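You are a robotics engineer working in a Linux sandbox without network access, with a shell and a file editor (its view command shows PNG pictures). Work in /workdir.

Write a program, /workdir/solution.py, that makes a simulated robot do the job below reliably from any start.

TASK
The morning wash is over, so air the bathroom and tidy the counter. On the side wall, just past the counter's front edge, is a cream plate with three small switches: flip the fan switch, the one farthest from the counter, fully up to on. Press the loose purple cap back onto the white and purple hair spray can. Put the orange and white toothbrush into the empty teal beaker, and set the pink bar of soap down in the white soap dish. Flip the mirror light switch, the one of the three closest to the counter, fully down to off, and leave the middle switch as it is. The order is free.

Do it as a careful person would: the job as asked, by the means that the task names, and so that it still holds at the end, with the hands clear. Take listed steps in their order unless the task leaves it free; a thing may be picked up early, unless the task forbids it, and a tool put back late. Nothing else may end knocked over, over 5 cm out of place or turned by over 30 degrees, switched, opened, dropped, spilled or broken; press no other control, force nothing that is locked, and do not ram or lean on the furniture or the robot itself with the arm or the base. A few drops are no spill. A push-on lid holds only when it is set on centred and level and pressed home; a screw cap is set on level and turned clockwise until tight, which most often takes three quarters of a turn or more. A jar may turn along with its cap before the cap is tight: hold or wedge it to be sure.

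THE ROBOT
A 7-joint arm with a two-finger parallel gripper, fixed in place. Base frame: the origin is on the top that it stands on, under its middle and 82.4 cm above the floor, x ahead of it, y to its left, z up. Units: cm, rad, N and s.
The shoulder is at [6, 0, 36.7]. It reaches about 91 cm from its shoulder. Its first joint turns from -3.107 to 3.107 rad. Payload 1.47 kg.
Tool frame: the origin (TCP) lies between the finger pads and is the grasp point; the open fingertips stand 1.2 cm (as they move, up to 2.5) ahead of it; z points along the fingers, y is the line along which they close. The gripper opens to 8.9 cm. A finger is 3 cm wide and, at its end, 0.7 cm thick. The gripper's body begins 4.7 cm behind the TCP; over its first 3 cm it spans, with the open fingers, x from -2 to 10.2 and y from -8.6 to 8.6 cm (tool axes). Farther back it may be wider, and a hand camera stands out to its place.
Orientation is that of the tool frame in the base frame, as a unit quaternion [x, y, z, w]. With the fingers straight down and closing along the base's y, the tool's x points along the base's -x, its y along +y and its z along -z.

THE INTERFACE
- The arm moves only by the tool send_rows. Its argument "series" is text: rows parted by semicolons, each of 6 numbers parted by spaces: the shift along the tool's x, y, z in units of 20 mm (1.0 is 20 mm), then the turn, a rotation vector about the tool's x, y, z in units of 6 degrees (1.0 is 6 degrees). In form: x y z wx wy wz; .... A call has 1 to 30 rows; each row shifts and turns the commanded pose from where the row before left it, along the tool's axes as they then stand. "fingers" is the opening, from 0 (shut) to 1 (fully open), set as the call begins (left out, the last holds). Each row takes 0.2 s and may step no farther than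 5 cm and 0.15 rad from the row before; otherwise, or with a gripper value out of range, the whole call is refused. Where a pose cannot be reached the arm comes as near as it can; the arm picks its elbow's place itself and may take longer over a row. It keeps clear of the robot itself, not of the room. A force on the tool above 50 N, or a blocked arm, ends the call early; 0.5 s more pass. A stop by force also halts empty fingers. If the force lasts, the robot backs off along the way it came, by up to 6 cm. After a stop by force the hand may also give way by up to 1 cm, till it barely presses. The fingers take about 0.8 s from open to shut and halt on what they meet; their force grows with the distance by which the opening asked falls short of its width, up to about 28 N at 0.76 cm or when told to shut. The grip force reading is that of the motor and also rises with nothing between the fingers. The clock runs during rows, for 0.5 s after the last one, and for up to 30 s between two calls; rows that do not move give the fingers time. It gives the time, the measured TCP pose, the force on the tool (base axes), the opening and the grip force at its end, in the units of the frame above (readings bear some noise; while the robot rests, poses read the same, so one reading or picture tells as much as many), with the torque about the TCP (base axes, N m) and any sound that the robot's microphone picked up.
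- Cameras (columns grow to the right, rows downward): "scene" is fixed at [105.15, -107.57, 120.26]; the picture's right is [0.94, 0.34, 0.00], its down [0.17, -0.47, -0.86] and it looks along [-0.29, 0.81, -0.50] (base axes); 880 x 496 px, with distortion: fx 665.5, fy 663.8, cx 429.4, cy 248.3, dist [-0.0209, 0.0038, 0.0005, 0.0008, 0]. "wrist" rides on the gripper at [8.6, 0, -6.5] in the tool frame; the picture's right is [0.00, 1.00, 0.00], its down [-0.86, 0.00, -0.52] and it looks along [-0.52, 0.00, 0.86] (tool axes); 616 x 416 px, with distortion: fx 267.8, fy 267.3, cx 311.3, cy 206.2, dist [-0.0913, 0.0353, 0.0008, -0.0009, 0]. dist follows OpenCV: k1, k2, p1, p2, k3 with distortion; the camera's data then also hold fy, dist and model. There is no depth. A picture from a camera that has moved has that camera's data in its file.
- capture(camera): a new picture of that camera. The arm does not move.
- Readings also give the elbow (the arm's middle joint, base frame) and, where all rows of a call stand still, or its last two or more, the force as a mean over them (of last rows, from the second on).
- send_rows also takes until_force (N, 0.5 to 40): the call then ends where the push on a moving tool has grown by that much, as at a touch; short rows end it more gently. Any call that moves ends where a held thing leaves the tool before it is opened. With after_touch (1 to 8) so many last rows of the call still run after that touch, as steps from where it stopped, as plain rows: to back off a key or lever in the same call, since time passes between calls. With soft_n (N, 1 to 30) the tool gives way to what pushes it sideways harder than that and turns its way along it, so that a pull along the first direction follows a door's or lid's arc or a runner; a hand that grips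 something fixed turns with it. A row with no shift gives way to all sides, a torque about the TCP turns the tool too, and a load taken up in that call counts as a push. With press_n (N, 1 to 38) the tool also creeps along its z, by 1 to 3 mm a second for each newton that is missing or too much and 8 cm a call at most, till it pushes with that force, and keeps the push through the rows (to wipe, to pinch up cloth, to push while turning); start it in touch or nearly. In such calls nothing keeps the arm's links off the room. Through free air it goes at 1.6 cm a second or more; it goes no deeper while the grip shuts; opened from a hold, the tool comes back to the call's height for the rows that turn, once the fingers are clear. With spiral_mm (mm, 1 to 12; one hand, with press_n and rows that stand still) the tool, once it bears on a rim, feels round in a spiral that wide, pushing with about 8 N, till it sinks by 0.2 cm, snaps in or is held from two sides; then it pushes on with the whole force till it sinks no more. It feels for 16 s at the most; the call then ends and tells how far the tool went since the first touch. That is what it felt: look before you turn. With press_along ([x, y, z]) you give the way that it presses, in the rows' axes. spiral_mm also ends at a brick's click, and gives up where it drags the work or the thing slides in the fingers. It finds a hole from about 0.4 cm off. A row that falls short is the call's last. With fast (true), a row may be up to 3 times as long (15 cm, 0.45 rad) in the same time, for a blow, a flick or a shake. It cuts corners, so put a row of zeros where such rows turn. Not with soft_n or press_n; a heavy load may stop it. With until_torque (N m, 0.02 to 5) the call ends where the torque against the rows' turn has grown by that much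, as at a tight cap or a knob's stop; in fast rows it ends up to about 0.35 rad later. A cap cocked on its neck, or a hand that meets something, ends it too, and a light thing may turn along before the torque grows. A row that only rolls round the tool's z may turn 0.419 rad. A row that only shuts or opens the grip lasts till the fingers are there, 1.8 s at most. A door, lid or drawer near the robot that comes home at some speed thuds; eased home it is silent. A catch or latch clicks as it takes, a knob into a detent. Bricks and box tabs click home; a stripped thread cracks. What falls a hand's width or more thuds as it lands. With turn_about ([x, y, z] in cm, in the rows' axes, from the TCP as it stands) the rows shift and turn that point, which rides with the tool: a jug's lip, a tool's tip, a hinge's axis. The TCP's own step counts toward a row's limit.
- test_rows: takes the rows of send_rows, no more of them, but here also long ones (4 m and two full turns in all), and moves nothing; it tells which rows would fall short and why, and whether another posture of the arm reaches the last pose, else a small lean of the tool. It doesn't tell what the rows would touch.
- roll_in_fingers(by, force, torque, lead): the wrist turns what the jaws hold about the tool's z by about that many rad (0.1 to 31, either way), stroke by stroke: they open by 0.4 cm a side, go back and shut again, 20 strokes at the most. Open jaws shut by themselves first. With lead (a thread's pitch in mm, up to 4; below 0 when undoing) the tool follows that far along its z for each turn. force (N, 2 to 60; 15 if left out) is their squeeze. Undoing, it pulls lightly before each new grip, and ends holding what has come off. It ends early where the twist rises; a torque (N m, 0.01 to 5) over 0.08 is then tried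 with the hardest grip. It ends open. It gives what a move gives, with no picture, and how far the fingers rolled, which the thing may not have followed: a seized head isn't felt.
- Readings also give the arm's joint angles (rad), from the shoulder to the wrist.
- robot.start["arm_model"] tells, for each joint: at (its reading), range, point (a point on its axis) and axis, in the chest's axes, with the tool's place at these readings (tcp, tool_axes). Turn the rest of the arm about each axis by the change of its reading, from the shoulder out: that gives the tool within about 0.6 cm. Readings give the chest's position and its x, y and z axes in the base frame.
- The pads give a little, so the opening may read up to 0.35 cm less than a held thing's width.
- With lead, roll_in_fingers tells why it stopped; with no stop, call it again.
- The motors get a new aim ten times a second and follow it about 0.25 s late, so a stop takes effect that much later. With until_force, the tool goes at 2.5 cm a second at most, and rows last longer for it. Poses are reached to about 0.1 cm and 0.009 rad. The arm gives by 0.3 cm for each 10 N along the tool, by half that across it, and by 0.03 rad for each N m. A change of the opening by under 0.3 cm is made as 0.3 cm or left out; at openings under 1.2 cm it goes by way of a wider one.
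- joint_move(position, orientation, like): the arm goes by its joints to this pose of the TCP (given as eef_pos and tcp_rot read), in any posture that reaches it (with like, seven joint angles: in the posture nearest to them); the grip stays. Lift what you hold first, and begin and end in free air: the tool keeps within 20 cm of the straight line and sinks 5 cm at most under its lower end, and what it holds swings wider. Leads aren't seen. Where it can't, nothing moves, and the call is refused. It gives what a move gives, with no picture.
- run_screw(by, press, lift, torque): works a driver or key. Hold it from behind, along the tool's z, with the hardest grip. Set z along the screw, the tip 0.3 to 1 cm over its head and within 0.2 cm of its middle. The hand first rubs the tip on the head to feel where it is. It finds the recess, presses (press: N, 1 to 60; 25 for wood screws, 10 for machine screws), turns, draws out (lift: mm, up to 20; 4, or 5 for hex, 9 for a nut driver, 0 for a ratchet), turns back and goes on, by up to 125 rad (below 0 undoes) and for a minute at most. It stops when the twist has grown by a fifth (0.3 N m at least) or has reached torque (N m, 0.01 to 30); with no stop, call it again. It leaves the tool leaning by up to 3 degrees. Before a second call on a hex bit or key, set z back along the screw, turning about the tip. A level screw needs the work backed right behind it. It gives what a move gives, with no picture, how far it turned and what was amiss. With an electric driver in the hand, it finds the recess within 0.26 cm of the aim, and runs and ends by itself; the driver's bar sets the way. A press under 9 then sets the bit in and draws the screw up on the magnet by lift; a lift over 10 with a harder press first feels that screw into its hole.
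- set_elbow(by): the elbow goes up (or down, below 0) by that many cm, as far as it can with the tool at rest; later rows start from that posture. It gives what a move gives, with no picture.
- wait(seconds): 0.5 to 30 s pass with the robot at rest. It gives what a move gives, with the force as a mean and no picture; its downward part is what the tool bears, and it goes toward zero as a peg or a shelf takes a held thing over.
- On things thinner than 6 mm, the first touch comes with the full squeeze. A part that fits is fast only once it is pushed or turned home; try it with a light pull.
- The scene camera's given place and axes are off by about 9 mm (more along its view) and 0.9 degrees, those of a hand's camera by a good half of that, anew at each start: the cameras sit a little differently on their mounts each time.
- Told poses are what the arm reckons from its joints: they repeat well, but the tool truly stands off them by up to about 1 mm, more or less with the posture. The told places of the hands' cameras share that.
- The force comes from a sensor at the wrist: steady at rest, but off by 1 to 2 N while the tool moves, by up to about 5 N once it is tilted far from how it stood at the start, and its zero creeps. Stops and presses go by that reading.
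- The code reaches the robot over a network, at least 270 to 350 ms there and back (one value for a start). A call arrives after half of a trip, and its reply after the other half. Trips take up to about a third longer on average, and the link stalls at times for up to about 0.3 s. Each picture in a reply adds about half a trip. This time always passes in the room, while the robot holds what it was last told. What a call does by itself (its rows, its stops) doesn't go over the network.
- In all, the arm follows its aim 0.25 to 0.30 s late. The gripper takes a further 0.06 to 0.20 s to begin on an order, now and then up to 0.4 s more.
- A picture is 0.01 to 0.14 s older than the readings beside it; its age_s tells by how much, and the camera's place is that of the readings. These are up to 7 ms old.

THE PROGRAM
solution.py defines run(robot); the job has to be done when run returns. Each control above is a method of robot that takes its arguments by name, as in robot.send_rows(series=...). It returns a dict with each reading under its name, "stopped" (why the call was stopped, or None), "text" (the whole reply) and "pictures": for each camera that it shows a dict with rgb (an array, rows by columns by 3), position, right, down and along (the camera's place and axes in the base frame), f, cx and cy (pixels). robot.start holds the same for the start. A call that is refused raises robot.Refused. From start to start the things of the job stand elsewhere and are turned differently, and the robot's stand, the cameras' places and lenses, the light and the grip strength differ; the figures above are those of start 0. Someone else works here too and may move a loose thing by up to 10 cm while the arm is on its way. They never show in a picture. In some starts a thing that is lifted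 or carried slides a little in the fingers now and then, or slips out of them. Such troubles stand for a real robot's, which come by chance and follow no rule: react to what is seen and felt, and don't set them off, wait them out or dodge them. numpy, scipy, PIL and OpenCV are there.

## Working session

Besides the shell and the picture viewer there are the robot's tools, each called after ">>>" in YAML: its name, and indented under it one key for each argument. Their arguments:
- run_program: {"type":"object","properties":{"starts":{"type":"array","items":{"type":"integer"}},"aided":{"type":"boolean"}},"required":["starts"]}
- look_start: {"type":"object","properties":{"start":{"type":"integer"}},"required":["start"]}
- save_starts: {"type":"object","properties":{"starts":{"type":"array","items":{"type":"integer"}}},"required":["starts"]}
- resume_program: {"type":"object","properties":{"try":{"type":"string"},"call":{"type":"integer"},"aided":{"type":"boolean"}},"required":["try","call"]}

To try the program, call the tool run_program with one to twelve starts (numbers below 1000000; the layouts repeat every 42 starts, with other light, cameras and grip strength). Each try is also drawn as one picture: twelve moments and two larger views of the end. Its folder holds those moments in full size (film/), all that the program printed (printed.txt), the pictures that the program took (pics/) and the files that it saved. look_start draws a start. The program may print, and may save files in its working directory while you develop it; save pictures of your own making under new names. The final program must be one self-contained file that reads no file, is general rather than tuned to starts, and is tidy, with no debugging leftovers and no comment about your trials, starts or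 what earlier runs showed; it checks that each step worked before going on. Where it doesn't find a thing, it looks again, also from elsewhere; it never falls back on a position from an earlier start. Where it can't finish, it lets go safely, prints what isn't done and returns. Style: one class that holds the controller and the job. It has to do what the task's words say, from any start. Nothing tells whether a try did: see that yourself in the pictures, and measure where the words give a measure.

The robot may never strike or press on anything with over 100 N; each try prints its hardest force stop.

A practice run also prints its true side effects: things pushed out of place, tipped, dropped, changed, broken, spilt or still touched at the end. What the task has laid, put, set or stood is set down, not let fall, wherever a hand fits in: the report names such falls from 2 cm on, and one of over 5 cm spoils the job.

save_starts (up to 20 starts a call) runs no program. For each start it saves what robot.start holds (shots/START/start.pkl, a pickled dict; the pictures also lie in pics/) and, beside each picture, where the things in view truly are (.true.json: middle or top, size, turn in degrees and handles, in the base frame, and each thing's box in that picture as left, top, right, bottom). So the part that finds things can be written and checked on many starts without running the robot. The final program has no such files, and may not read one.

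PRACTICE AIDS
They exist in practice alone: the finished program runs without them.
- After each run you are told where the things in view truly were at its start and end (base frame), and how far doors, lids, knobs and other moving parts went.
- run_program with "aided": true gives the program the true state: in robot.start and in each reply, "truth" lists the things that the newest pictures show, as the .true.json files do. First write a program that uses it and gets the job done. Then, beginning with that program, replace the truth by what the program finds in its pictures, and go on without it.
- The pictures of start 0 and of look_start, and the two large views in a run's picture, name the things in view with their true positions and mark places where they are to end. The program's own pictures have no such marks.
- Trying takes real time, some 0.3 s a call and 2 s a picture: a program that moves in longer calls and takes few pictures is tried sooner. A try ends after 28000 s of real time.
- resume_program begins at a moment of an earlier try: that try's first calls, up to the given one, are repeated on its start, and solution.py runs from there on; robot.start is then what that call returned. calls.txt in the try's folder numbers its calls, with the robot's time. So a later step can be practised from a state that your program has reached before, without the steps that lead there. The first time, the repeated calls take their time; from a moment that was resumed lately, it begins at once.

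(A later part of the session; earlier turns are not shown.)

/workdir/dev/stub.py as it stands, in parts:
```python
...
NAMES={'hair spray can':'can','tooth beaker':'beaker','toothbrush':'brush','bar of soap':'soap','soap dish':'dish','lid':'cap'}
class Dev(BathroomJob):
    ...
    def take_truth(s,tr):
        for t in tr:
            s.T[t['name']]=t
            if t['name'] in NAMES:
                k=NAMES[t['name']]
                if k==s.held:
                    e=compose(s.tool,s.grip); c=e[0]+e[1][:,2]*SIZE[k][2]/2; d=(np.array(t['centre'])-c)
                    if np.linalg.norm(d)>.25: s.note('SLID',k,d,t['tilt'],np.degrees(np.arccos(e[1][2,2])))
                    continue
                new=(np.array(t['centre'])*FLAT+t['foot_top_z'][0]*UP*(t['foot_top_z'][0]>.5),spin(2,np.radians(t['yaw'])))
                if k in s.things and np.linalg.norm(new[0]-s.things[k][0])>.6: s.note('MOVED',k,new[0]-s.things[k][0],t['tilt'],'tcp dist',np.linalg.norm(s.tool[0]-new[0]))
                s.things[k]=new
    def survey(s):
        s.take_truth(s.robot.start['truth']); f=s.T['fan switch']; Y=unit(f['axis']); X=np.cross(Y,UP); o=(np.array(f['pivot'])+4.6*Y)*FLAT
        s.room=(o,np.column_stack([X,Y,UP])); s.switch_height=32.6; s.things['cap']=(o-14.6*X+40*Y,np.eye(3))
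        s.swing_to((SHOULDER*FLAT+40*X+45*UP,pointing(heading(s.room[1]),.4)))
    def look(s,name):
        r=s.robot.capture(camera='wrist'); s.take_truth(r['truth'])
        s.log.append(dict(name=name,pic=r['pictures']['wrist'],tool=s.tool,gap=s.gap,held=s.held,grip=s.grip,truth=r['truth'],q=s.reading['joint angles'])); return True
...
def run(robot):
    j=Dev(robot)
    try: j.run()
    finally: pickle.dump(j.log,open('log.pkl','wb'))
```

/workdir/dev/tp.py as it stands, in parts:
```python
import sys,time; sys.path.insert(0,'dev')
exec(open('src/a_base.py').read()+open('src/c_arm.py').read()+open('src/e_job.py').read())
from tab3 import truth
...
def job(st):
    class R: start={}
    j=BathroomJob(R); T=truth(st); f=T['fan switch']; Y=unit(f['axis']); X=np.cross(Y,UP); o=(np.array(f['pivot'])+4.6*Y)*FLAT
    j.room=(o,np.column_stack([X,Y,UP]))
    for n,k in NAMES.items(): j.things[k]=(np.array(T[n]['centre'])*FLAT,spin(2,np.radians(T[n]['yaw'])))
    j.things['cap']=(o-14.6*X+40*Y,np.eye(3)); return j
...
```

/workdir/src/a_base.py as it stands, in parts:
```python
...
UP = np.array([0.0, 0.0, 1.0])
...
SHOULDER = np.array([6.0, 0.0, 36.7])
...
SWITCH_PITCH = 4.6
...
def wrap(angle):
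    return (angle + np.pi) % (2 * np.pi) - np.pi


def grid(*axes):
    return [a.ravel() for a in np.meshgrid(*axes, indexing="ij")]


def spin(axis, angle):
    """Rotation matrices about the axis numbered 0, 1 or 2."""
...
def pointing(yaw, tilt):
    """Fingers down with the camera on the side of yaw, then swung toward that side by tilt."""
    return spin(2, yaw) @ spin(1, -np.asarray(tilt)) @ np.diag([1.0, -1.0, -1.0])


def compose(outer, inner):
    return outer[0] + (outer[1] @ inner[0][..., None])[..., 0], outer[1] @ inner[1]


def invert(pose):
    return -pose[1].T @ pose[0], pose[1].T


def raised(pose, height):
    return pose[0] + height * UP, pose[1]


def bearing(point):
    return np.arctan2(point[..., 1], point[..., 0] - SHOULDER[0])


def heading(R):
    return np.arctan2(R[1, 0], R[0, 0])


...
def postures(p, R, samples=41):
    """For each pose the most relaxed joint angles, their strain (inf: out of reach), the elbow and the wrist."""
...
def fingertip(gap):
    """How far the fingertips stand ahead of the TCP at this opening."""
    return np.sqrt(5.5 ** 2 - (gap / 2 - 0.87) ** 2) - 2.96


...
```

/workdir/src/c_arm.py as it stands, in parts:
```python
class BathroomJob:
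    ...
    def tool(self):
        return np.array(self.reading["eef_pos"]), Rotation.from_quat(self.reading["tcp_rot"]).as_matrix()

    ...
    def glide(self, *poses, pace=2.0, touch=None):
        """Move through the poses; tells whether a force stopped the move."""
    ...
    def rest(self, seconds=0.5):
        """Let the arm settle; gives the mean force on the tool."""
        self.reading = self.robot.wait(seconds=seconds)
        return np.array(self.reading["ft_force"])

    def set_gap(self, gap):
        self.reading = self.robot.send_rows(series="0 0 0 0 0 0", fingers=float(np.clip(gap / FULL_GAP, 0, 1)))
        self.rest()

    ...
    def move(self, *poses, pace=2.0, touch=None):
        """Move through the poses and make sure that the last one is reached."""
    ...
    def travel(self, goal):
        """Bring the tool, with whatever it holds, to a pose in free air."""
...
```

View /workdir/view/a.png

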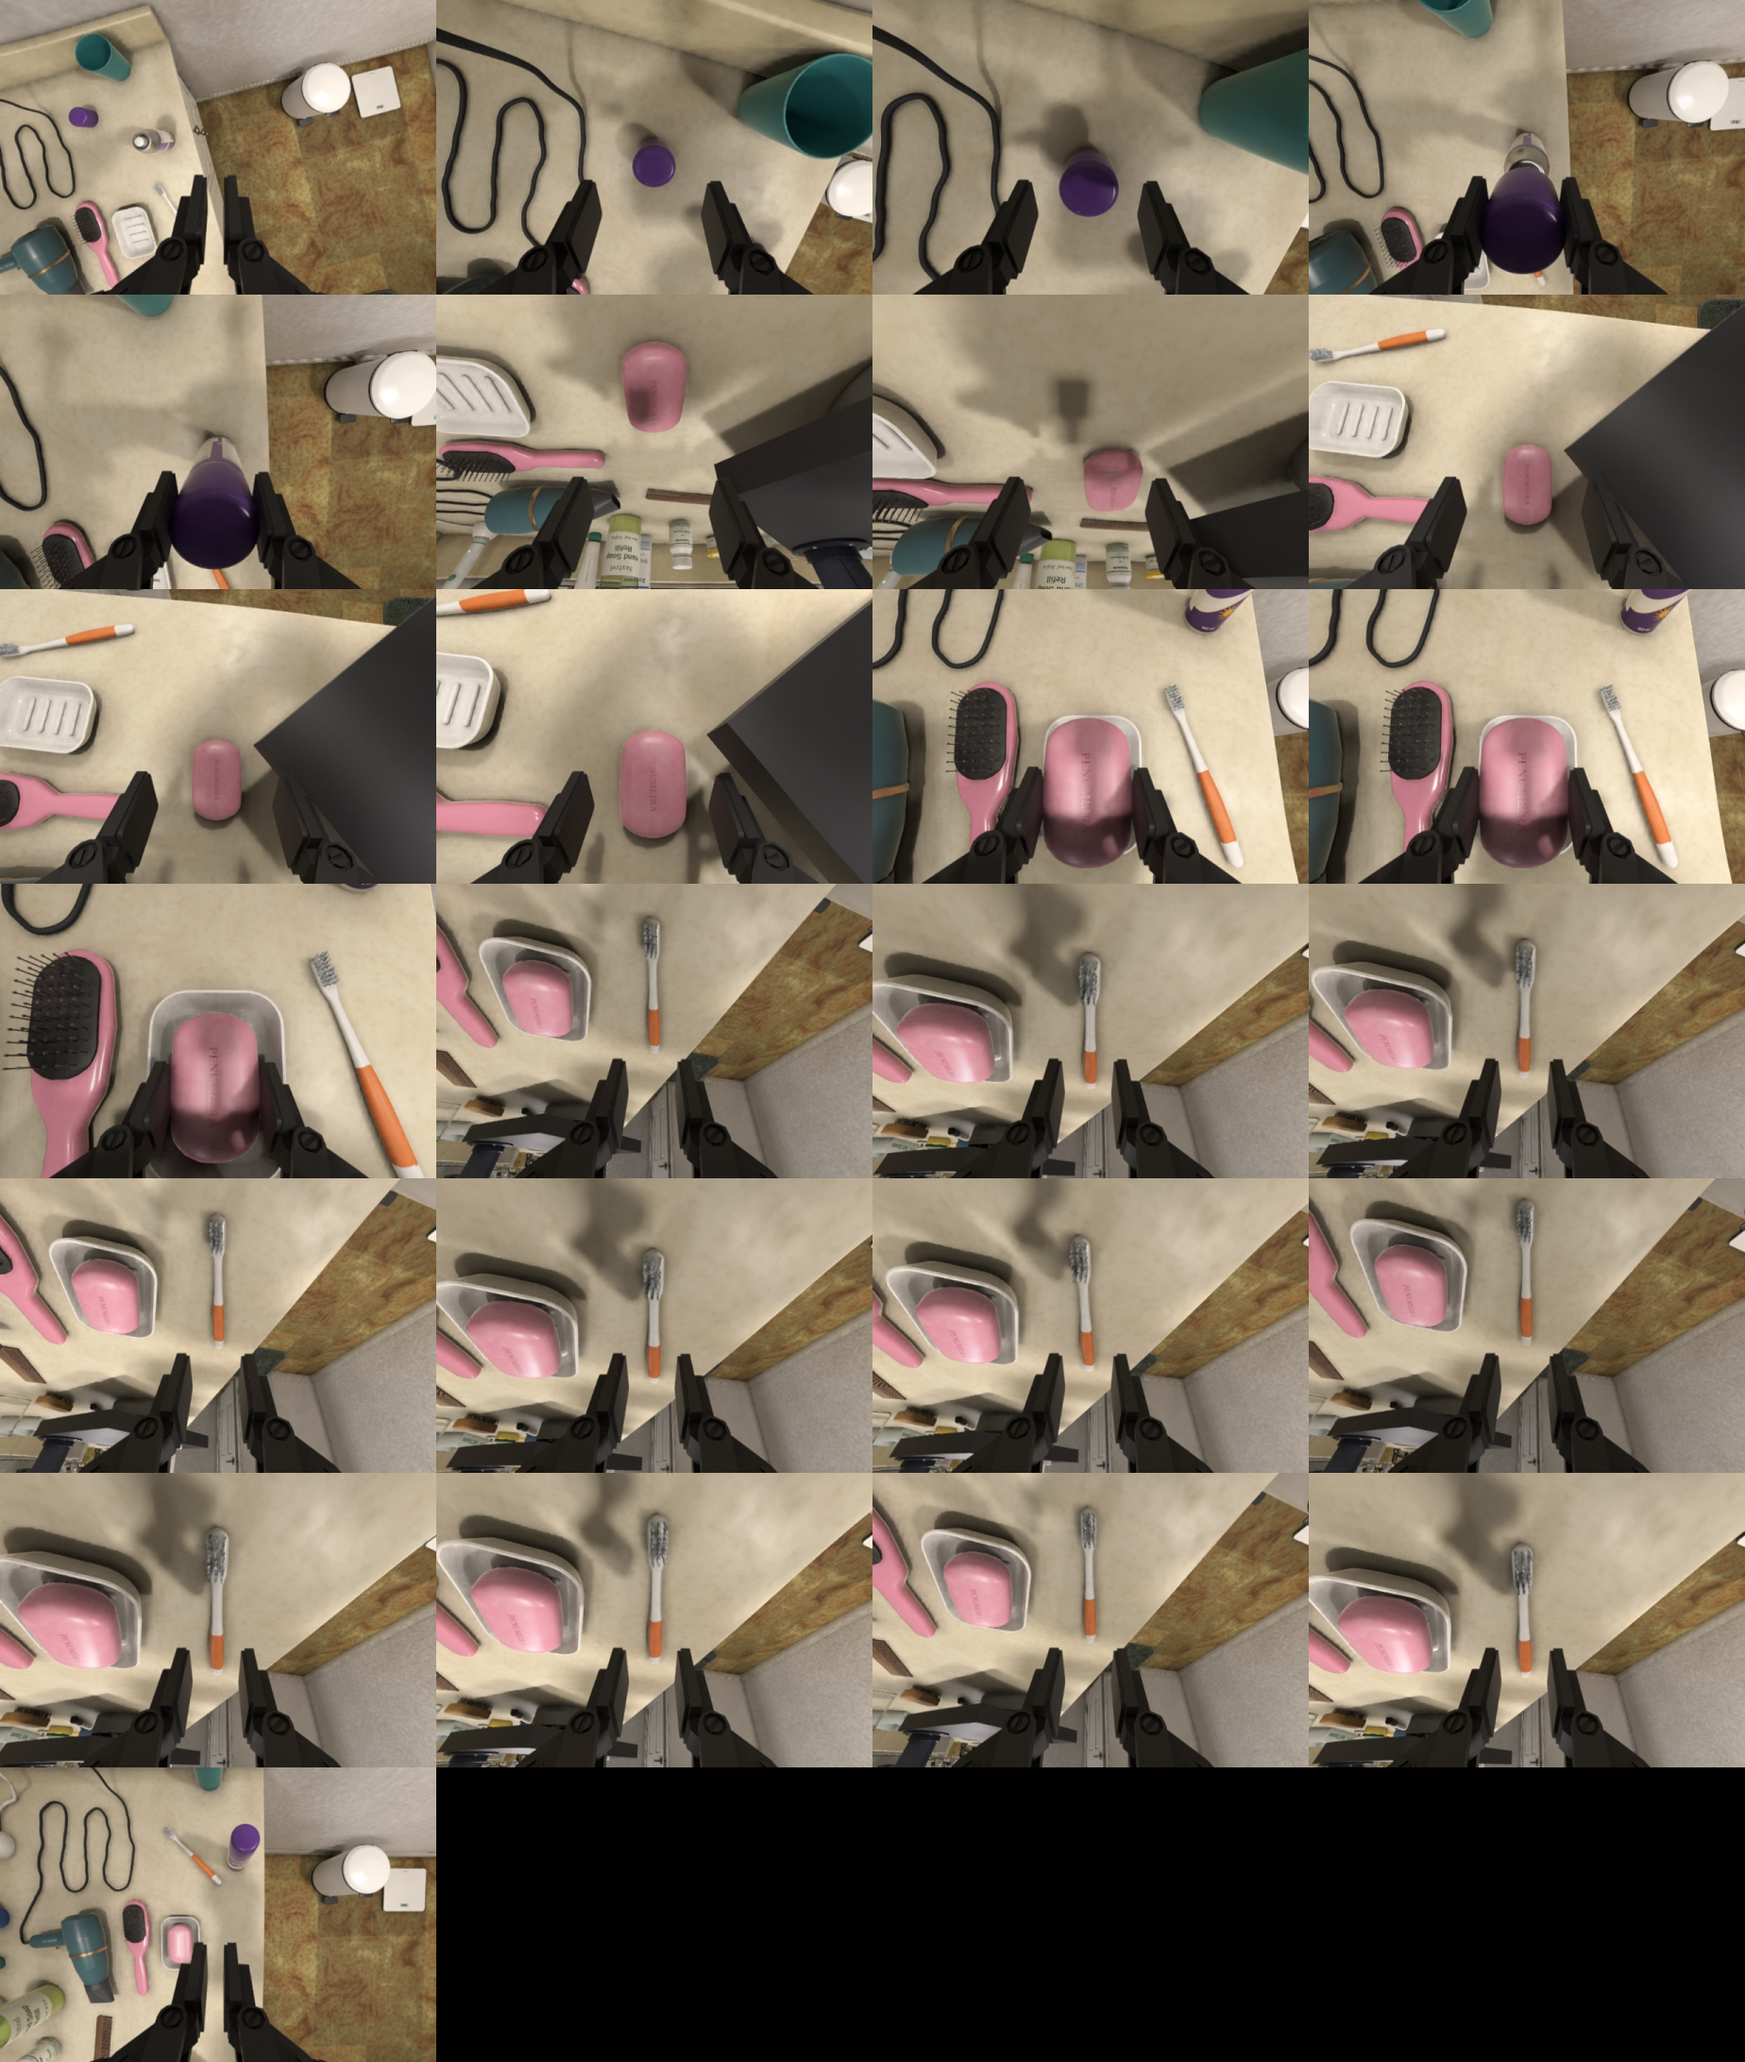

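```bash
cd /workdir && cat > dev/rec.py <<'E'

class Recorder:
    def __init__(s,robot): s.r=robot; s.start=robot.start; s.Refused=robot.Refused; s.f=open('trace.txt','w'); s.n=0
    def __getattr__(s,name):
        def call(**k):
            import sys
            who='<'.join(f.f_code.co_name for f in [sys._getframe(i) for i in (1,2,3)])
            s.n+=1; r=getattr(s.r,name)(**k); o={a:b for a,b in k.items() if a in('fingers','until_force','press_n','soft_n')}
            if 'eef_pos' in r: s.f.write('%d %.0f %s %s %s p%s q%s F%s g%.2f %s\n'%(s.n,r['clock'],who,name[:4],o or '',np.array(r['eef_pos']),np.array(r['joint angles']),np.array(r['ft_force']),r['opening'],(r['stopped'] or '')[:70]+str(r.get('sound') or '')))
            else: s.f.write('%d %s %s %s\n'%(s.n,who,name,r['text'][:200].replace('\n',' ') if name=='test_rows' else ''))
            s.f.flush(); return r
        return call
E
python3 - <<'E'
s=open('/workdir/dev/stub.py').read()
s=s.replace("j=Dev(robot)","j=Dev(Recorder(robot))").replace("                k=NAMES[t['name']]\n","                k=NAMES[t['name']]\n                if k=='cap' and abs(t['size'][0]-4.8)>.11: continue\n")
open('/workdir/dev/stub.py','w').write(s)
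E
cat > dev/t1.py <<'E'
from tp import *
for st in (0,1,3,29):
    j=job(st); j.switch_height=32.6; origin,axes=j.room
    for lever,way in ((1,-1),(-1,1)):
        spot = origin + axes @ [-1.5, SWITCH_PITCH * lever, 32.6]
        yaw, pitch = grid(np.linspace(0, 1, 3), np.linspace(0, 0.32, 5))
        R = pointing(heading(axes) + yaw * wrap(bearing(spot) - heading(axes)), np.pi / 2 - pitch)
        p = spot - R @ [1.5 * way, 0, fingertip(0)]
        q,c,_,_=postures(p-1.5*UP,R,121); print(st,lever,np.linalg.norm(spot-SHOULDER).round(1),np.where(np.isfinite(c),q[:,3],0))
E
cd dev && sed -i "s#open('src/#open('/workdir/src/#g" tp.py && cd .. && PYTHONPATH=dev python3 dev/t1.py
cat > dev/e11.py <<'E'
def run(robot):
    j=Dev(Recorder(robot)); j.survey(); name='brush'
    p,R=j.things[name]
    for along,tilt,low in ((3,0,.12),(4,0,.12),(5,0,.12),(5.7,0,.12),(3,-20,.12),(5,-20,.12),(4,-20,.0),(4,20,.12),(4,40,.12)):
        j.look(name); start=j.things[name]; tilt=np.radians(tilt); G=pointing(0 if tilt<=0 else np.pi,tilt)
        spot=np.array([-np.sign(G[2,0])*np.clip(2*abs(tilt),0,.9),0,fingertip(1)-.6-low])
        hold=(np.array([along-(G@spot)[0],0,low+fingertip(1)*np.cos(tilt)+1.5*abs(np.sin(tilt))]),G)
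        g=compose(start,hold)
        try:
            j.set_gap(3); j.travel(raised(g,5)); j.move(g,pace=.5,touch=6)
        except RuntimeError as e: print(e); continue
        dz=j.tool[0][2]-g[0][2]; j.set_gap(0); a=j.gap; F=j.reading['ft_force']; j.glide(raised(g,4),pace=.6); j.held=name; j.grip=invert(hold); j.look(name); t=j.T['toothbrush']
        print(along,round(np.degrees(tilt)),low,'dz %.2f'%dz,a,F,j.gap,t['foot_top_z'],t['tilt']); j.glide(raised(g,.1),pace=.4); j.held=None; j.set_gap(3); j.glide(raised(g,5))
E
cat src/a_base.py src/c_arm.py src/e_job.py dev/rec.py dev/stub.py dev/e11.py > solution.py
```

```text
Traceback (most recent call last):
  File "/workdir/dev/t1.py", line 1, in <module>
    from tp import *
  File "/workdir/dev/tp.py", line 2, in <module>
    exec(open('/workdir/src/a_base.py').read()+open('/workdir/src/c_arm.py').read()+open('/workdir/src/e_job.py').read())
    ~~~~^^^^^^^^^^^^^^^^^^^^^^^^^^^^^^^^^^^^^^^^^^^^^^^^^^^^^^^^^^^^^^^^^^^^^^^^^^^^^^^^^^^^^^^^^^^^^^^^^^^^^^^^^^^^^^^^^
  File "<string>", line 9, in <module>
ModuleNotFoundError: No module named 'cv2'
```

>>> run_program:
  starts: [4]
  aided: true

```text
start 4: the program ran to its end; ended at 265 s after 173 calls; force stops 0; side effects: none; picture: runs/019_start4/film.png
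truly, at the start (base frame, cm): fan switch middle [88.4, -36.6, 32.0], turned to -26.0 degrees (shut -26.0, open 26.0); hair spray can middle [82.3, 3.8, 7.7], turned 59.0 degrees; toothbrush middle [50.4, -7.1, 0.8], turned 165.0 degrees; tooth beaker middle [70.8, -7.5, 5.0], turned 128.0 degrees; bar of soap middle [22.7, 7.4, 1.5], turned 86.0 degrees; soap dish middle [34.7, -5.4, 1.2], turned 85.0 degrees; mirror light switch middle [88.4, -27.4, 33.2], turned to 26.0 degrees (shut -26.0, open 26.0)
truly, at the end (base frame, cm): fan switch middle [88.4, -36.6, 32.0], turned to -26.0 degrees (shut -26.0, open 26.0); hair spray can middle [82.3, 3.8, 7.7], turned 59.0 degrees; toothbrush middle [50.4, -7.1, 0.8], turned 172.0 degrees; tooth beaker middle [70.8, -7.5, 5.0], turned 128.0 degrees; bar of soap middle [22.7, 7.4, 1.5], turned 86.0 degrees; soap dish middle [34.7, -5.4, 1.2], turned 85.0 degrees; mirror light switch middle [88.4, -27.4, 33.2], turned to 26.0 degrees (shut -26.0, open 26.0); hairbrush middle [43.5, 14.6, 2.0], turned 4.0 degrees; lid middle [75.0, 8.0, 2.1], turned 0.0 degrees; hair dryer middle [42.6, 31.6, 2.6], turned -54.0 degrees; top right drawer middle [66.0, 7.9, -15.2], slid to 0.0 (shut 0.0, open 42.0); hair dryer cord middle [68.0, 28.5, 1.8]; comb middle [17.0, 25.5, 0.2], turned -7.0 degrees
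truly, parts that move: fan switch turns from -26 (shut) to 26 (open) degrees: -26 at the start, -26 to -26 on the way, -26 at the end; mirror light switch turns from -26 (shut) to 26 (open) degrees: 26 at the start, 26 to 26 on the way, 26 at the end; top right drawer slides from 0 (shut) to 420 (open) mm: 0 at the start, 0 to 0 on the way, 0 at the end; hair dryer switch slides from 0 (shut) to 30 (open) mm: -0 at the start, -0 to -0 on the way, -0 at the end; right cupboard door turns from 0 (shut) to 105 (open) degrees: 0 at the start, 0 to 0 on the way, 0 at the end; middle right drawer slides from 0 (shut) to 420 (open) mm: 0 at the start, 0 to 0 on the way, 0 at the end
3 0 0.12 dz -0.08 1.03 [-0.2, 0.0, 0.1] 1.03 [4.0, 5.8] 1
4 0 0.12 dz 0.07 0.92 [0.4, -0.1, 1.2] 0.92 [3.7, 5.8] 4
90 SLID brush [ 0.01  0.27 -1.52] 0 0.32 | 5 0 0.12 dz -0.01 0.0 [-1.6, 0.1, 7.8] 0.0 [0.0, 1.7] 0
5.7 0 0.12 dz -0.05 1.24 [0.0, -0.3, 1.4] 1.0 [3.6, 5.6] 6
148 SLID brush [-0.01 -0.14 -1.69] 0 0.19 | 3 -20 0.12 dz 0.00 0.84 [0.7, -0.4, 2.1] 0.0 [0.0, 1.7] 0
176 SLID brush [ 0.01 -0.08 -1.47] 11 0.13 | 5 -20 0.12 dz 0.07 0.0 [-0.1, -1.2, 6.3] 0.0 [-0.1, 1.8] 11
the hand met something on its way
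4 20 0.12 dz 0.04 0.72 [0.2, -0.6, -0.1] 0.72 [4.0, 5.7] 0
4 40 0.12 dz 0.06 0.76 [0.0, -0.4, -0.1] 0.76 [3.8, 5.6] 4
```

```bash
cd /workdir && sed -i '1i import sys; sys.path.insert(0,"dev")' dev/t1.py && python3 dev/t1.py
cat > dev/e11.py <<'E'
def run(robot):
    j=Dev(Recorder(robot)); j.survey(); name='brush'
    p,R=j.things[name]
    for along,tilt in ((5,0),(4,0),(3,0),(2,0),(1,0),(5,-20),(4,-20),(3,-20),(2,-20),(1,-20),(3,-10),(3,20),(5,40),(3,40),(2,40)):
        low=0
        j.look(name); start=j.things[name]; tilt=np.radians(tilt); G=pointing(0 if tilt<=0 else np.pi,tilt)
        spot=np.array([-np.sign(G[2,0])*np.clip(4*abs(tilt),0,1.1),0,fingertip(1)-.3])
        hold=(np.array([along-(G@spot)[0],0,low+fingertip(1)*np.cos(tilt)+1.5*abs(np.sin(tilt))]),G)
        g=compose(start,hold)
        try:
            j.set_gap(2.6); j.travel(raised(g,5)); j.move(raised(g,1),pace=.5,touch=6)
        except RuntimeError as e: print(e); continue
        F0=j.rest(); j.glide(raised(g,-1),pace=.1,touch=3); F1=j.rest()-F0
        dz=j.tool[0][2]-g[0][2]; j.set_gap(0); a=j.gap; F=j.reading['ft_force']-F0; j.glide(raised(g,4),pace=.6); j.held=name; j.grip=invert(hold); j.look(name); t=j.T['toothbrush']
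        print(along,round(np.degrees(tilt)),'dz %.2f F %.1f %.1f'%(dz,F1[2],F[2]),a,j.gap,t['foot_top_z'],t['tilt']); j.glide(raised(g,.1),pace=.4); j.held=None; j.set_gap(3); j.glide(raised(g,5))
E
cat src/a_base.py src/c_arm.py src/e_job.py dev/rec.py dev/stub.py dev/e11.py > solution.py
```

```text
0 1 91.9 [0.78 0.75 0.74 0.71 0.64 0.66 0.66 0.69 0.71 0.69 0.45 0.   0.62 0.69 0.69]
0 -1 94.7 [0. 0. 0. 0. 0. 0. 0. 0. 0. 0. 0. 0. 0. 0. 0.]
1 1 91.4 [0.85 0.84 0.82 0.78 0.73 0.75 0.77 0.8  0.8  0.78 0.47 0.63 0.74 0.79 0.79]
1 -1 94.6 [0. 0. 0. 0. 0. 0. 0. 0. 0. 0. 0. 0. 0. 0. 0.]
3 1 87.1 [0.85 0.86 0.85 1.15 1.2  1.03 1.1  1.14 1.16 1.19 1.1  1.17 1.21 1.23 1.23]
3 -1 90.0 [0.86 0.86 0.85 0.86 0.86 0.85 0.85 0.85 0.93 1.02 0.64 0.84 0.95 1.02 1.05]
29 1 76.9 [1.25 1.28 1.27 1.24 1.16 1.62 1.66 1.68 1.69 1.66 1.74 1.78 1.81 1.82 1.83]
29 -1 81.8 [1.34 1.35 1.35 1.34 1.33 1.21 1.28 1.32 1.33 1.3  1.43 1.5  1.56 1.59 1.61]
```

>>> run_program:
  starts: [4]
  aided: true

```text
start 4: the program ran to its end; ended at 573 s after 364 calls; force stops 0; side effects: none; picture: runs/020_start4/film.png
truly, at the start (base frame, cm): fan switch middle [88.4, -36.6, 32.0], turned to -26.0 degrees (shut -26.0, open 26.0); hair spray can middle [82.3, 3.8, 7.7], turned 59.0 degrees; toothbrush middle [50.4, -7.1, 0.8], turned 165.0 degrees; tooth beaker middle [70.8, -7.5, 5.0], turned 128.0 degrees; bar of soap middle [22.7, 7.4, 1.5], turned 86.0 degrees; soap dish middle [34.7, -5.4, 1.2], turned 85.0 degrees; mirror light switch middle [88.4, -27.4, 33.2], turned to 26.0 degrees (shut -26.0, open 26.0)
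truly, at the end (base frame, cm): fan switch middle [88.4, -36.6, 32.0], turned to -26.0 degrees (shut -26.0, open 26.0); hair spray can middle [82.3, 3.8, 7.7], turned 59.0 degrees; toothbrush middle [50.5, -6.9, 0.8], turned 166.0 degrees; tooth beaker middle [70.8, -7.5, 5.0], turned 128.0 degrees; bar of soap middle [22.7, 7.4, 1.5], turned 86.0 degrees; soap dish middle [34.7, -5.4, 1.2], turned 85.0 degrees; mirror light switch middle [88.4, -27.4, 33.2], turned to 26.0 degrees (shut -26.0, open 26.0); hairbrush middle [43.5, 14.6, 2.0], turned 4.0 degrees; lid middle [75.0, 8.0, 2.1], turned 0.0 degrees; top right drawer middle [66.0, 7.9, -15.2], slid to 0.0 (shut 0.0, open 42.0); hair dryer middle [42.6, 31.6, 2.6], turned -54.0 degrees; dryer nozzle middle [33.5, 23.7, 2.8], turned -54.0 degrees; hair dryer cord middle [68.0, 28.5, 1.8]
truly, parts that move: fan switch turns from -26 (shut) to 26 (open) degrees: -26 at the start, -26 to -26 on the way, -26 at the end; mirror light switch turns from -26 (shut) to 26 (open) degrees: 26 at the start, 26 to 26 on the way, 26 at the end; top right drawer slides from 0 (shut) to 420 (open) mm: 0 at the start, 0 to 0 on the way, 0 at the end; hair dryer switch slides from 0 (shut) to 30 (open) mm: -0 at the start, -0 to -0 on the way, -0 at the end; right cupboard door turns from 0 (shut) to 105 (open) degrees: 0 at the start, 0 to 0 on the way, 0 at the end; middle right drawer slides from 0 (shut) to 420 (open) mm: 0 at the start, 0 to 0 on the way, 0 at the end
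5 0 dz -0.03 F 0.2 0.7 1.2 1.15 [3.9, 5.7] 1
4 0 dz -0.03 F 0.5 0.6 0.96 0.96 [3.8, 5.7] 2
3 0 dz -0.04 F 0.4 -0.1 1.03 1.03 [4.0, 5.7] 1
2 0 dz -0.02 F 0.0 0.4 1.12 1.12 [4.0, 5.7] 0
1 0 dz -0.02 F 0.5 0.8 1.2 1.2 [3.8, 5.8] 8
5 -20 dz -0.01 F -0.1 0.1 0.92 0.92 [3.9, 5.7] 0
4 -20 dz -0.03 F 0.2 -0.3 0.79 0.79 [3.8, 5.7] 4
3 -20 dz -0.03 F 0.0 0.0 0.89 0.89 [3.9, 5.8] 1
2 -20 dz -0.01 F 0.1 0.4 1.0 1.0 [3.8, 5.8] 5
1 -20 dz -0.02 F 0.7 0.5 1.12 1.12 [3.9, 5.8] 2
408 SLID brush [ 0.19 -0.08 -1.86] 0 0.07 | 3 -10 dz 0.00 F -0.1 10.5 0.0 0.0 [0.0, 1.7] 0
3 20 dz -0.02 F 0.0 0.0 0.92 0.92 [3.8, 5.8] 6
5 40 dz -0.00 F 0.6 0.1 0.92 0.92 [4.1, 5.8] 0
3 40 dz 0.01 F 0.0 -0.1 0.89 0.89 [3.9, 5.6] 1
2 40 dz -0.00 F 0.0 0.0 1.0 1.0 [4.0, 5.7] 0
```

```bash
cd /workdir && cat > dev/e11.py <<'E'
def run(robot):
    j=Dev(Recorder(robot)); j.survey(); name='brush'; out=[]
    for along,tilt in ((2,0),(3,0),(4,0),(5,0),(2,-10),(3,-10),(3,-10),(4,-10),(5,-10),(2,-20),(3,-20),(4,-20),(5,-20),(3,10),(4,10),(2,30),(3,30),(4,30),(5,30)):
        j.look(name); start=j.things[name]; tilt=np.radians(tilt); G=pointing(0 if tilt<=0 else np.pi,tilt)
        spot=np.array([-np.sign(G[2,0])*np.clip(4*abs(tilt),0,1.1),0,fingertip(1)-.3])
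        hold=(np.array([along-(G@spot)[0],0.25*np.random.randn(),fingertip(1)*np.cos(tilt)+1.5*abs(np.sin(tilt))]),G)
        g=compose(start,hold)
        try:
            j.set_gap(2.6); j.travel(raised(g,4)); j.move(raised(g,.6),pace=.5,touch=6)
        except RuntimeError as e: print(e); continue
        F0=j.rest(); j.glide(raised(g,-1),pace=.1,touch=3); j.glide(raised(j.tool,-.2),pace=.1); F1=j.rest()-F0
        j.set_gap(0); a=j.gap; F=j.reading['ft_force']-F0
        piv=np.array([-9.5,0,0]); up=compose(start,(piv+UP*1.5,spin(1,-.9))); up=compose(up,(-piv,np.eye(3)))
        j.glide(raised(g,2),pace=.6); b=j.gap; c=0; t=None
        if b>.2:
            j.glide(compose(up,hold)); c=j.gap; j.held=name; j.grip=invert(hold); j.look(name); t=j.T['toothbrush']['tilt']; j.held=None; j.glide(raised(g,2))
        print(along,round(np.degrees(tilt)),'off %.1f F %.1f %.1f'%(hold[0][1],F1[2],F[2]),a,b,c,t); j.glide(raised(g,.1),pace=.4); j.set_gap(2.6); j.glide(raised(g,4))
E
cat src/a_base.py src/c_arm.py src/e_job.py dev/rec.py dev/stub.py dev/e11.py > solution.py
```

```text
(no output)
```

>>> run_program:
  starts: [4]
  aided: true

```text
start 4: the program ran to its end; ended at 850 s after 554 calls; force stops 1, the hardest at 50 N; side effects: none; picture: runs/021_start4/film.png
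truly, at the start (base frame, cm): fan switch middle [88.4, -36.6, 32.0], turned to -26.0 degrees (shut -26.0, open 26.0); hair spray can middle [82.3, 3.8, 7.7], turned 59.0 degrees; toothbrush middle [50.4, -7.1, 0.8], turned 165.0 degrees; tooth beaker middle [70.8, -7.5, 5.0], turned 128.0 degrees; bar of soap middle [22.7, 7.4, 1.5], turned 86.0 degrees; soap dish middle [34.7, -5.4, 1.2], turned 85.0 degrees; mirror light switch middle [88.4, -27.4, 33.2], turned to 26.0 degrees (shut -26.0, open 26.0)
truly, at the end (base frame, cm): fan switch middle [88.4, -36.6, 32.0], turned to -26.0 degrees (shut -26.0, open 26.0); hair spray can middle [82.3, 3.8, 7.7], turned 59.0 degrees; toothbrush middle [50.8, -6.5, 0.8], turned 166.0 degrees; tooth beaker middle [70.8, -7.5, 5.0], turned 128.0 degrees; bar of soap middle [22.7, 7.4, 1.5], turned 86.0 degrees; soap dish middle [34.7, -5.4, 1.2], turned 85.0 degrees; mirror light switch middle [88.4, -27.4, 33.2], turned to 26.0 degrees (shut -26.0, open 26.0); hairbrush middle [43.5, 14.6, 2.0], turned 4.0 degrees; dryer nozzle middle [33.5, 23.7, 2.8], turned -54.0 degrees; hair dryer middle [42.6, 31.6, 2.6], turned -54.0 degrees; lid middle [75.0, 8.0, 2.1], turned 0.0 degrees; top right drawer middle [66.0, 7.9, -15.2], slid to 0.0 (shut 0.0, open 42.0); hair dryer cord middle [68.0, 28.5, 1.8]; comb middle [17.0, 25.5, 0.2], turned -7.0 degrees
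truly, parts that move: fan switch turns from -26 (shut) to 26 (open) degrees: -26 at the start, -26 to -26 on the way, -26 at the end; mirror light switch turns from -26 (shut) to 26 (open) degrees: 26 at the start, 26 to 26 on the way, 26 at the end; top right drawer slides from 0 (shut) to 420 (open) mm: 0 at the start, 0 to 0 on the way, 0 at the end; hair dryer switch slides from 0 (shut) to 30 (open) mm: -0 at the start, -0 to -0 on the way, -0 at the end; middle right drawer slides from 0 (shut) to 420 (open) mm: 0 at the start, 0 to 0 on the way, 0 at the end; right cupboard door turns from 0 (shut) to 105 (open) degrees: 0 at the start, 0 to 0 on the way, 0 at the end
2 0 off -0.2 F 5.8 4.4 1.12 1.12 1.12 52
3 0 off 0.0 F 4.8 5.7 1.03 1.03 1.03 53
4 0 off -0.1 F 5.6 5.5 0.96 0.96 0.96 51
5 0 off 0.0 F 5.5 5.6 1.15 1.15 1.15 52
2 -10 off 0.0 F 5.1 5.4 1.08 0.0 0 None
3 -10 off 0.0 F 5.4 16.8 0.0 0.0 0 None
3 -10 off -0.3 F 5.3 6.1 0.89 0.0 0 None
4 -10 off 0.1 F 4.9 3.9 0.84 0.84 0.84 52
5 -10 off 0.1 F 5.6 6.0 1.0 1.0 1.0 52
427 SLID brush [-0.09 -0.53 -0.03] 52 51.5 | 2 -20 off 0.5 F 5.4 5.6 1.0 1.0 1.0 52
3 -20 off 0.2 F 4.7 3.4 0.92 0.92 0.92 53
518 SLID brush [-0.08 -0.25  0.03] 53 51.46 | 4 -20 off 0.3 F 5.1 4.9 0.79 0.79 0.79 53
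5 -20 off 0.0 F 5.1 4.4 0.92 0.92 0.92 51
3 10 off -0.4 F 4.8 4.2 0.92 0.0 0 None
623 MOVED brush [0.3 1.  0. ] 11 tcp dist 6.93 | 655 SLID brush [-0.38  0.17 -0.26] 57 51.47 | 4 10 off 0.1 F 5.1 5.4 0.79 0.76 0.76 57
2 30 off 0.1 F 5.0 4.2 1.0 1.0 1.0 52
3 30 off -0.2 F 5.2 5.6 0.92 0.92 0.89 52
4 30 off -0.2 F 5.2 5.1 0.79 0.76 0.76 51
5 30 off -0.1 F 5.7 5.4 0.92 0.92 0.92 52
```

```bash
cd /workdir
cat > dev/e12.py <<'E'
def run(robot):
    j=Dev(Recorder(robot))
    A=(np.array([20,25,20.]),pointing(2.9,.3)); B=(np.array([60,-10,28.]),pointing(-1.2,1.1))
    out=[np.array(robot.start['joint angles'])]
    for P in (A,B):
        q=postures(P[0][None],P[1][None],121)[0][0]
        j.reading=j.robot.joint_move(position=P[0].tolist(),like=q.tolist(),orientation=Rotation.from_matrix(P[1]).as_quat().tolist()); print(q,j.reading['joint angles'],j.reading['clock'],j.reading['text'][-300:]); out.append(np.array(j.reading['joint angles']))
    pickle.dump((out,robot.start['pictures']['scene']),open('log.pkl','wb'))
E
cat src/a_base.py src/c_arm.py src/e_job.py dev/rec.py dev/stub.py dev/e12.py > solution.py
```

```text
(no output)
```

>>> run_program:
  starts: [4]
  aided: true

```text
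start 4: the program ran to its end; ended at 9 s after 2 calls; force stops 0; side effects: none; picture: runs/022_start4/film.png
truly, at the start (base frame, cm): fan switch middle [88.4, -36.6, 32.0], turned to -26.0 degrees (shut -26.0, open 26.0); hair spray can middle [82.3, 3.8, 7.7], turned 59.0 degrees; toothbrush middle [50.4, -7.1, 0.8], turned 165.0 degrees; tooth beaker middle [70.8, -7.5, 5.0], turned 128.0 degrees; bar of soap middle [22.7, 7.4, 1.5], turned 86.0 degrees; soap dish middle [34.7, -5.4, 1.2], turned 85.0 degrees; mirror light switch middle [88.4, -27.4, 33.2], turned to 26.0 degrees (shut -26.0, open 26.0)
truly, at the end (base frame, cm): fan switch middle [88.4, -36.6, 32.0], turned to -26.0 degrees (shut -26.0, open 26.0); hair spray can middle [82.3, 3.8, 7.7], turned 59.0 degrees; toothbrush middle [50.4, -7.1, 0.8], turned 165.0 degrees; tooth beaker middle [70.8, -7.5, 5.0], turned 128.0 degrees; bar of soap middle [22.7, 7.4, 1.5], turned 86.0 degrees; soap dish middle [34.7, -5.4, 1.2], turned 85.0 degrees; mirror light switch middle [88.4, -27.4, 33.2], turned to 26.0 degrees (shut -26.0, open 26.0); lid middle [75.0, 8.0, 2.1], turned 0.0 degrees; ceiling light switch middle [88.4, -32.0, 33.2], turned to 26.0 degrees (shut -26.0, open 26.0); hairbrush middle [43.5, 14.6, 2.0], turned 4.0 degrees; hair dryer plug middle [87.0, 20.0, 19.6], turned -90.0 degrees
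truly, parts that move: fan switch turns from -26 (shut) to 26 (open) degrees: -26 at the start, -26 to -26 on the way, -26 at the end; mirror light switch turns from -26 (shut) to 26 (open) degrees: 26 at the start, 26 to 26 on the way, 26 at the end; shampoo bottle flip lid turns from 0 (shut) to 150 (open) degrees: -0 at the start, -0 to -0 on the way, -0 at the end; ceiling light switch turns from -26 (shut) to 26 (open) degrees: 26 at the start, 26 to 26 on the way, 26 at the end
[ 1.03 -0.31 -0.15  2.75  0.3   0.85 -2.22] [1.026, -0.314, -0.138, 2.756, 0.305, 0.848, -2.22] 5.9 .018, -0.148]
ft_force: [0.2, -0.1, -0.2]
wrist_torque: [0.01, 0.04, 0.01]
opening: 8.88
gripper_force: 0.1
joint angles: [1.026, -0.314, -0.138, 2.756, 0.305, 0.848, -2.22]
elbow: [4.52, -3.89, 66.2]
chest position: [0.01, 0.01, 36.69]
chest axes: [[1.0, 0.0, 0.0], [0.0, 1.0, 0.0], [0.0, 0.0, 1.0]]
[ 0.32  0.74 -0.05  1.66  1.87 -1.15 -0.82] [0.319, 0.744, -0.045, 1.663, 1.864, -1.15, -0.819] 9.2 .295]
ft_force: [-0.5, 0.7, -0.2]
wrist_torque: [-0.06, -0.04, 0.05]
opening: 8.88
gripper_force: 0.0
joint angles: [0.319, 0.744, -0.045, 1.663, 1.864, -1.15, -0.819]
elbow: [28.61, 7.2, 54.7]
chest position: [0.01, 0.01, 36.69]
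chest axes: [[1.0, -0.0001, 0.0], [0.0001, 1.0, 0.0], [0.0, 0.0, 1.0]]
```

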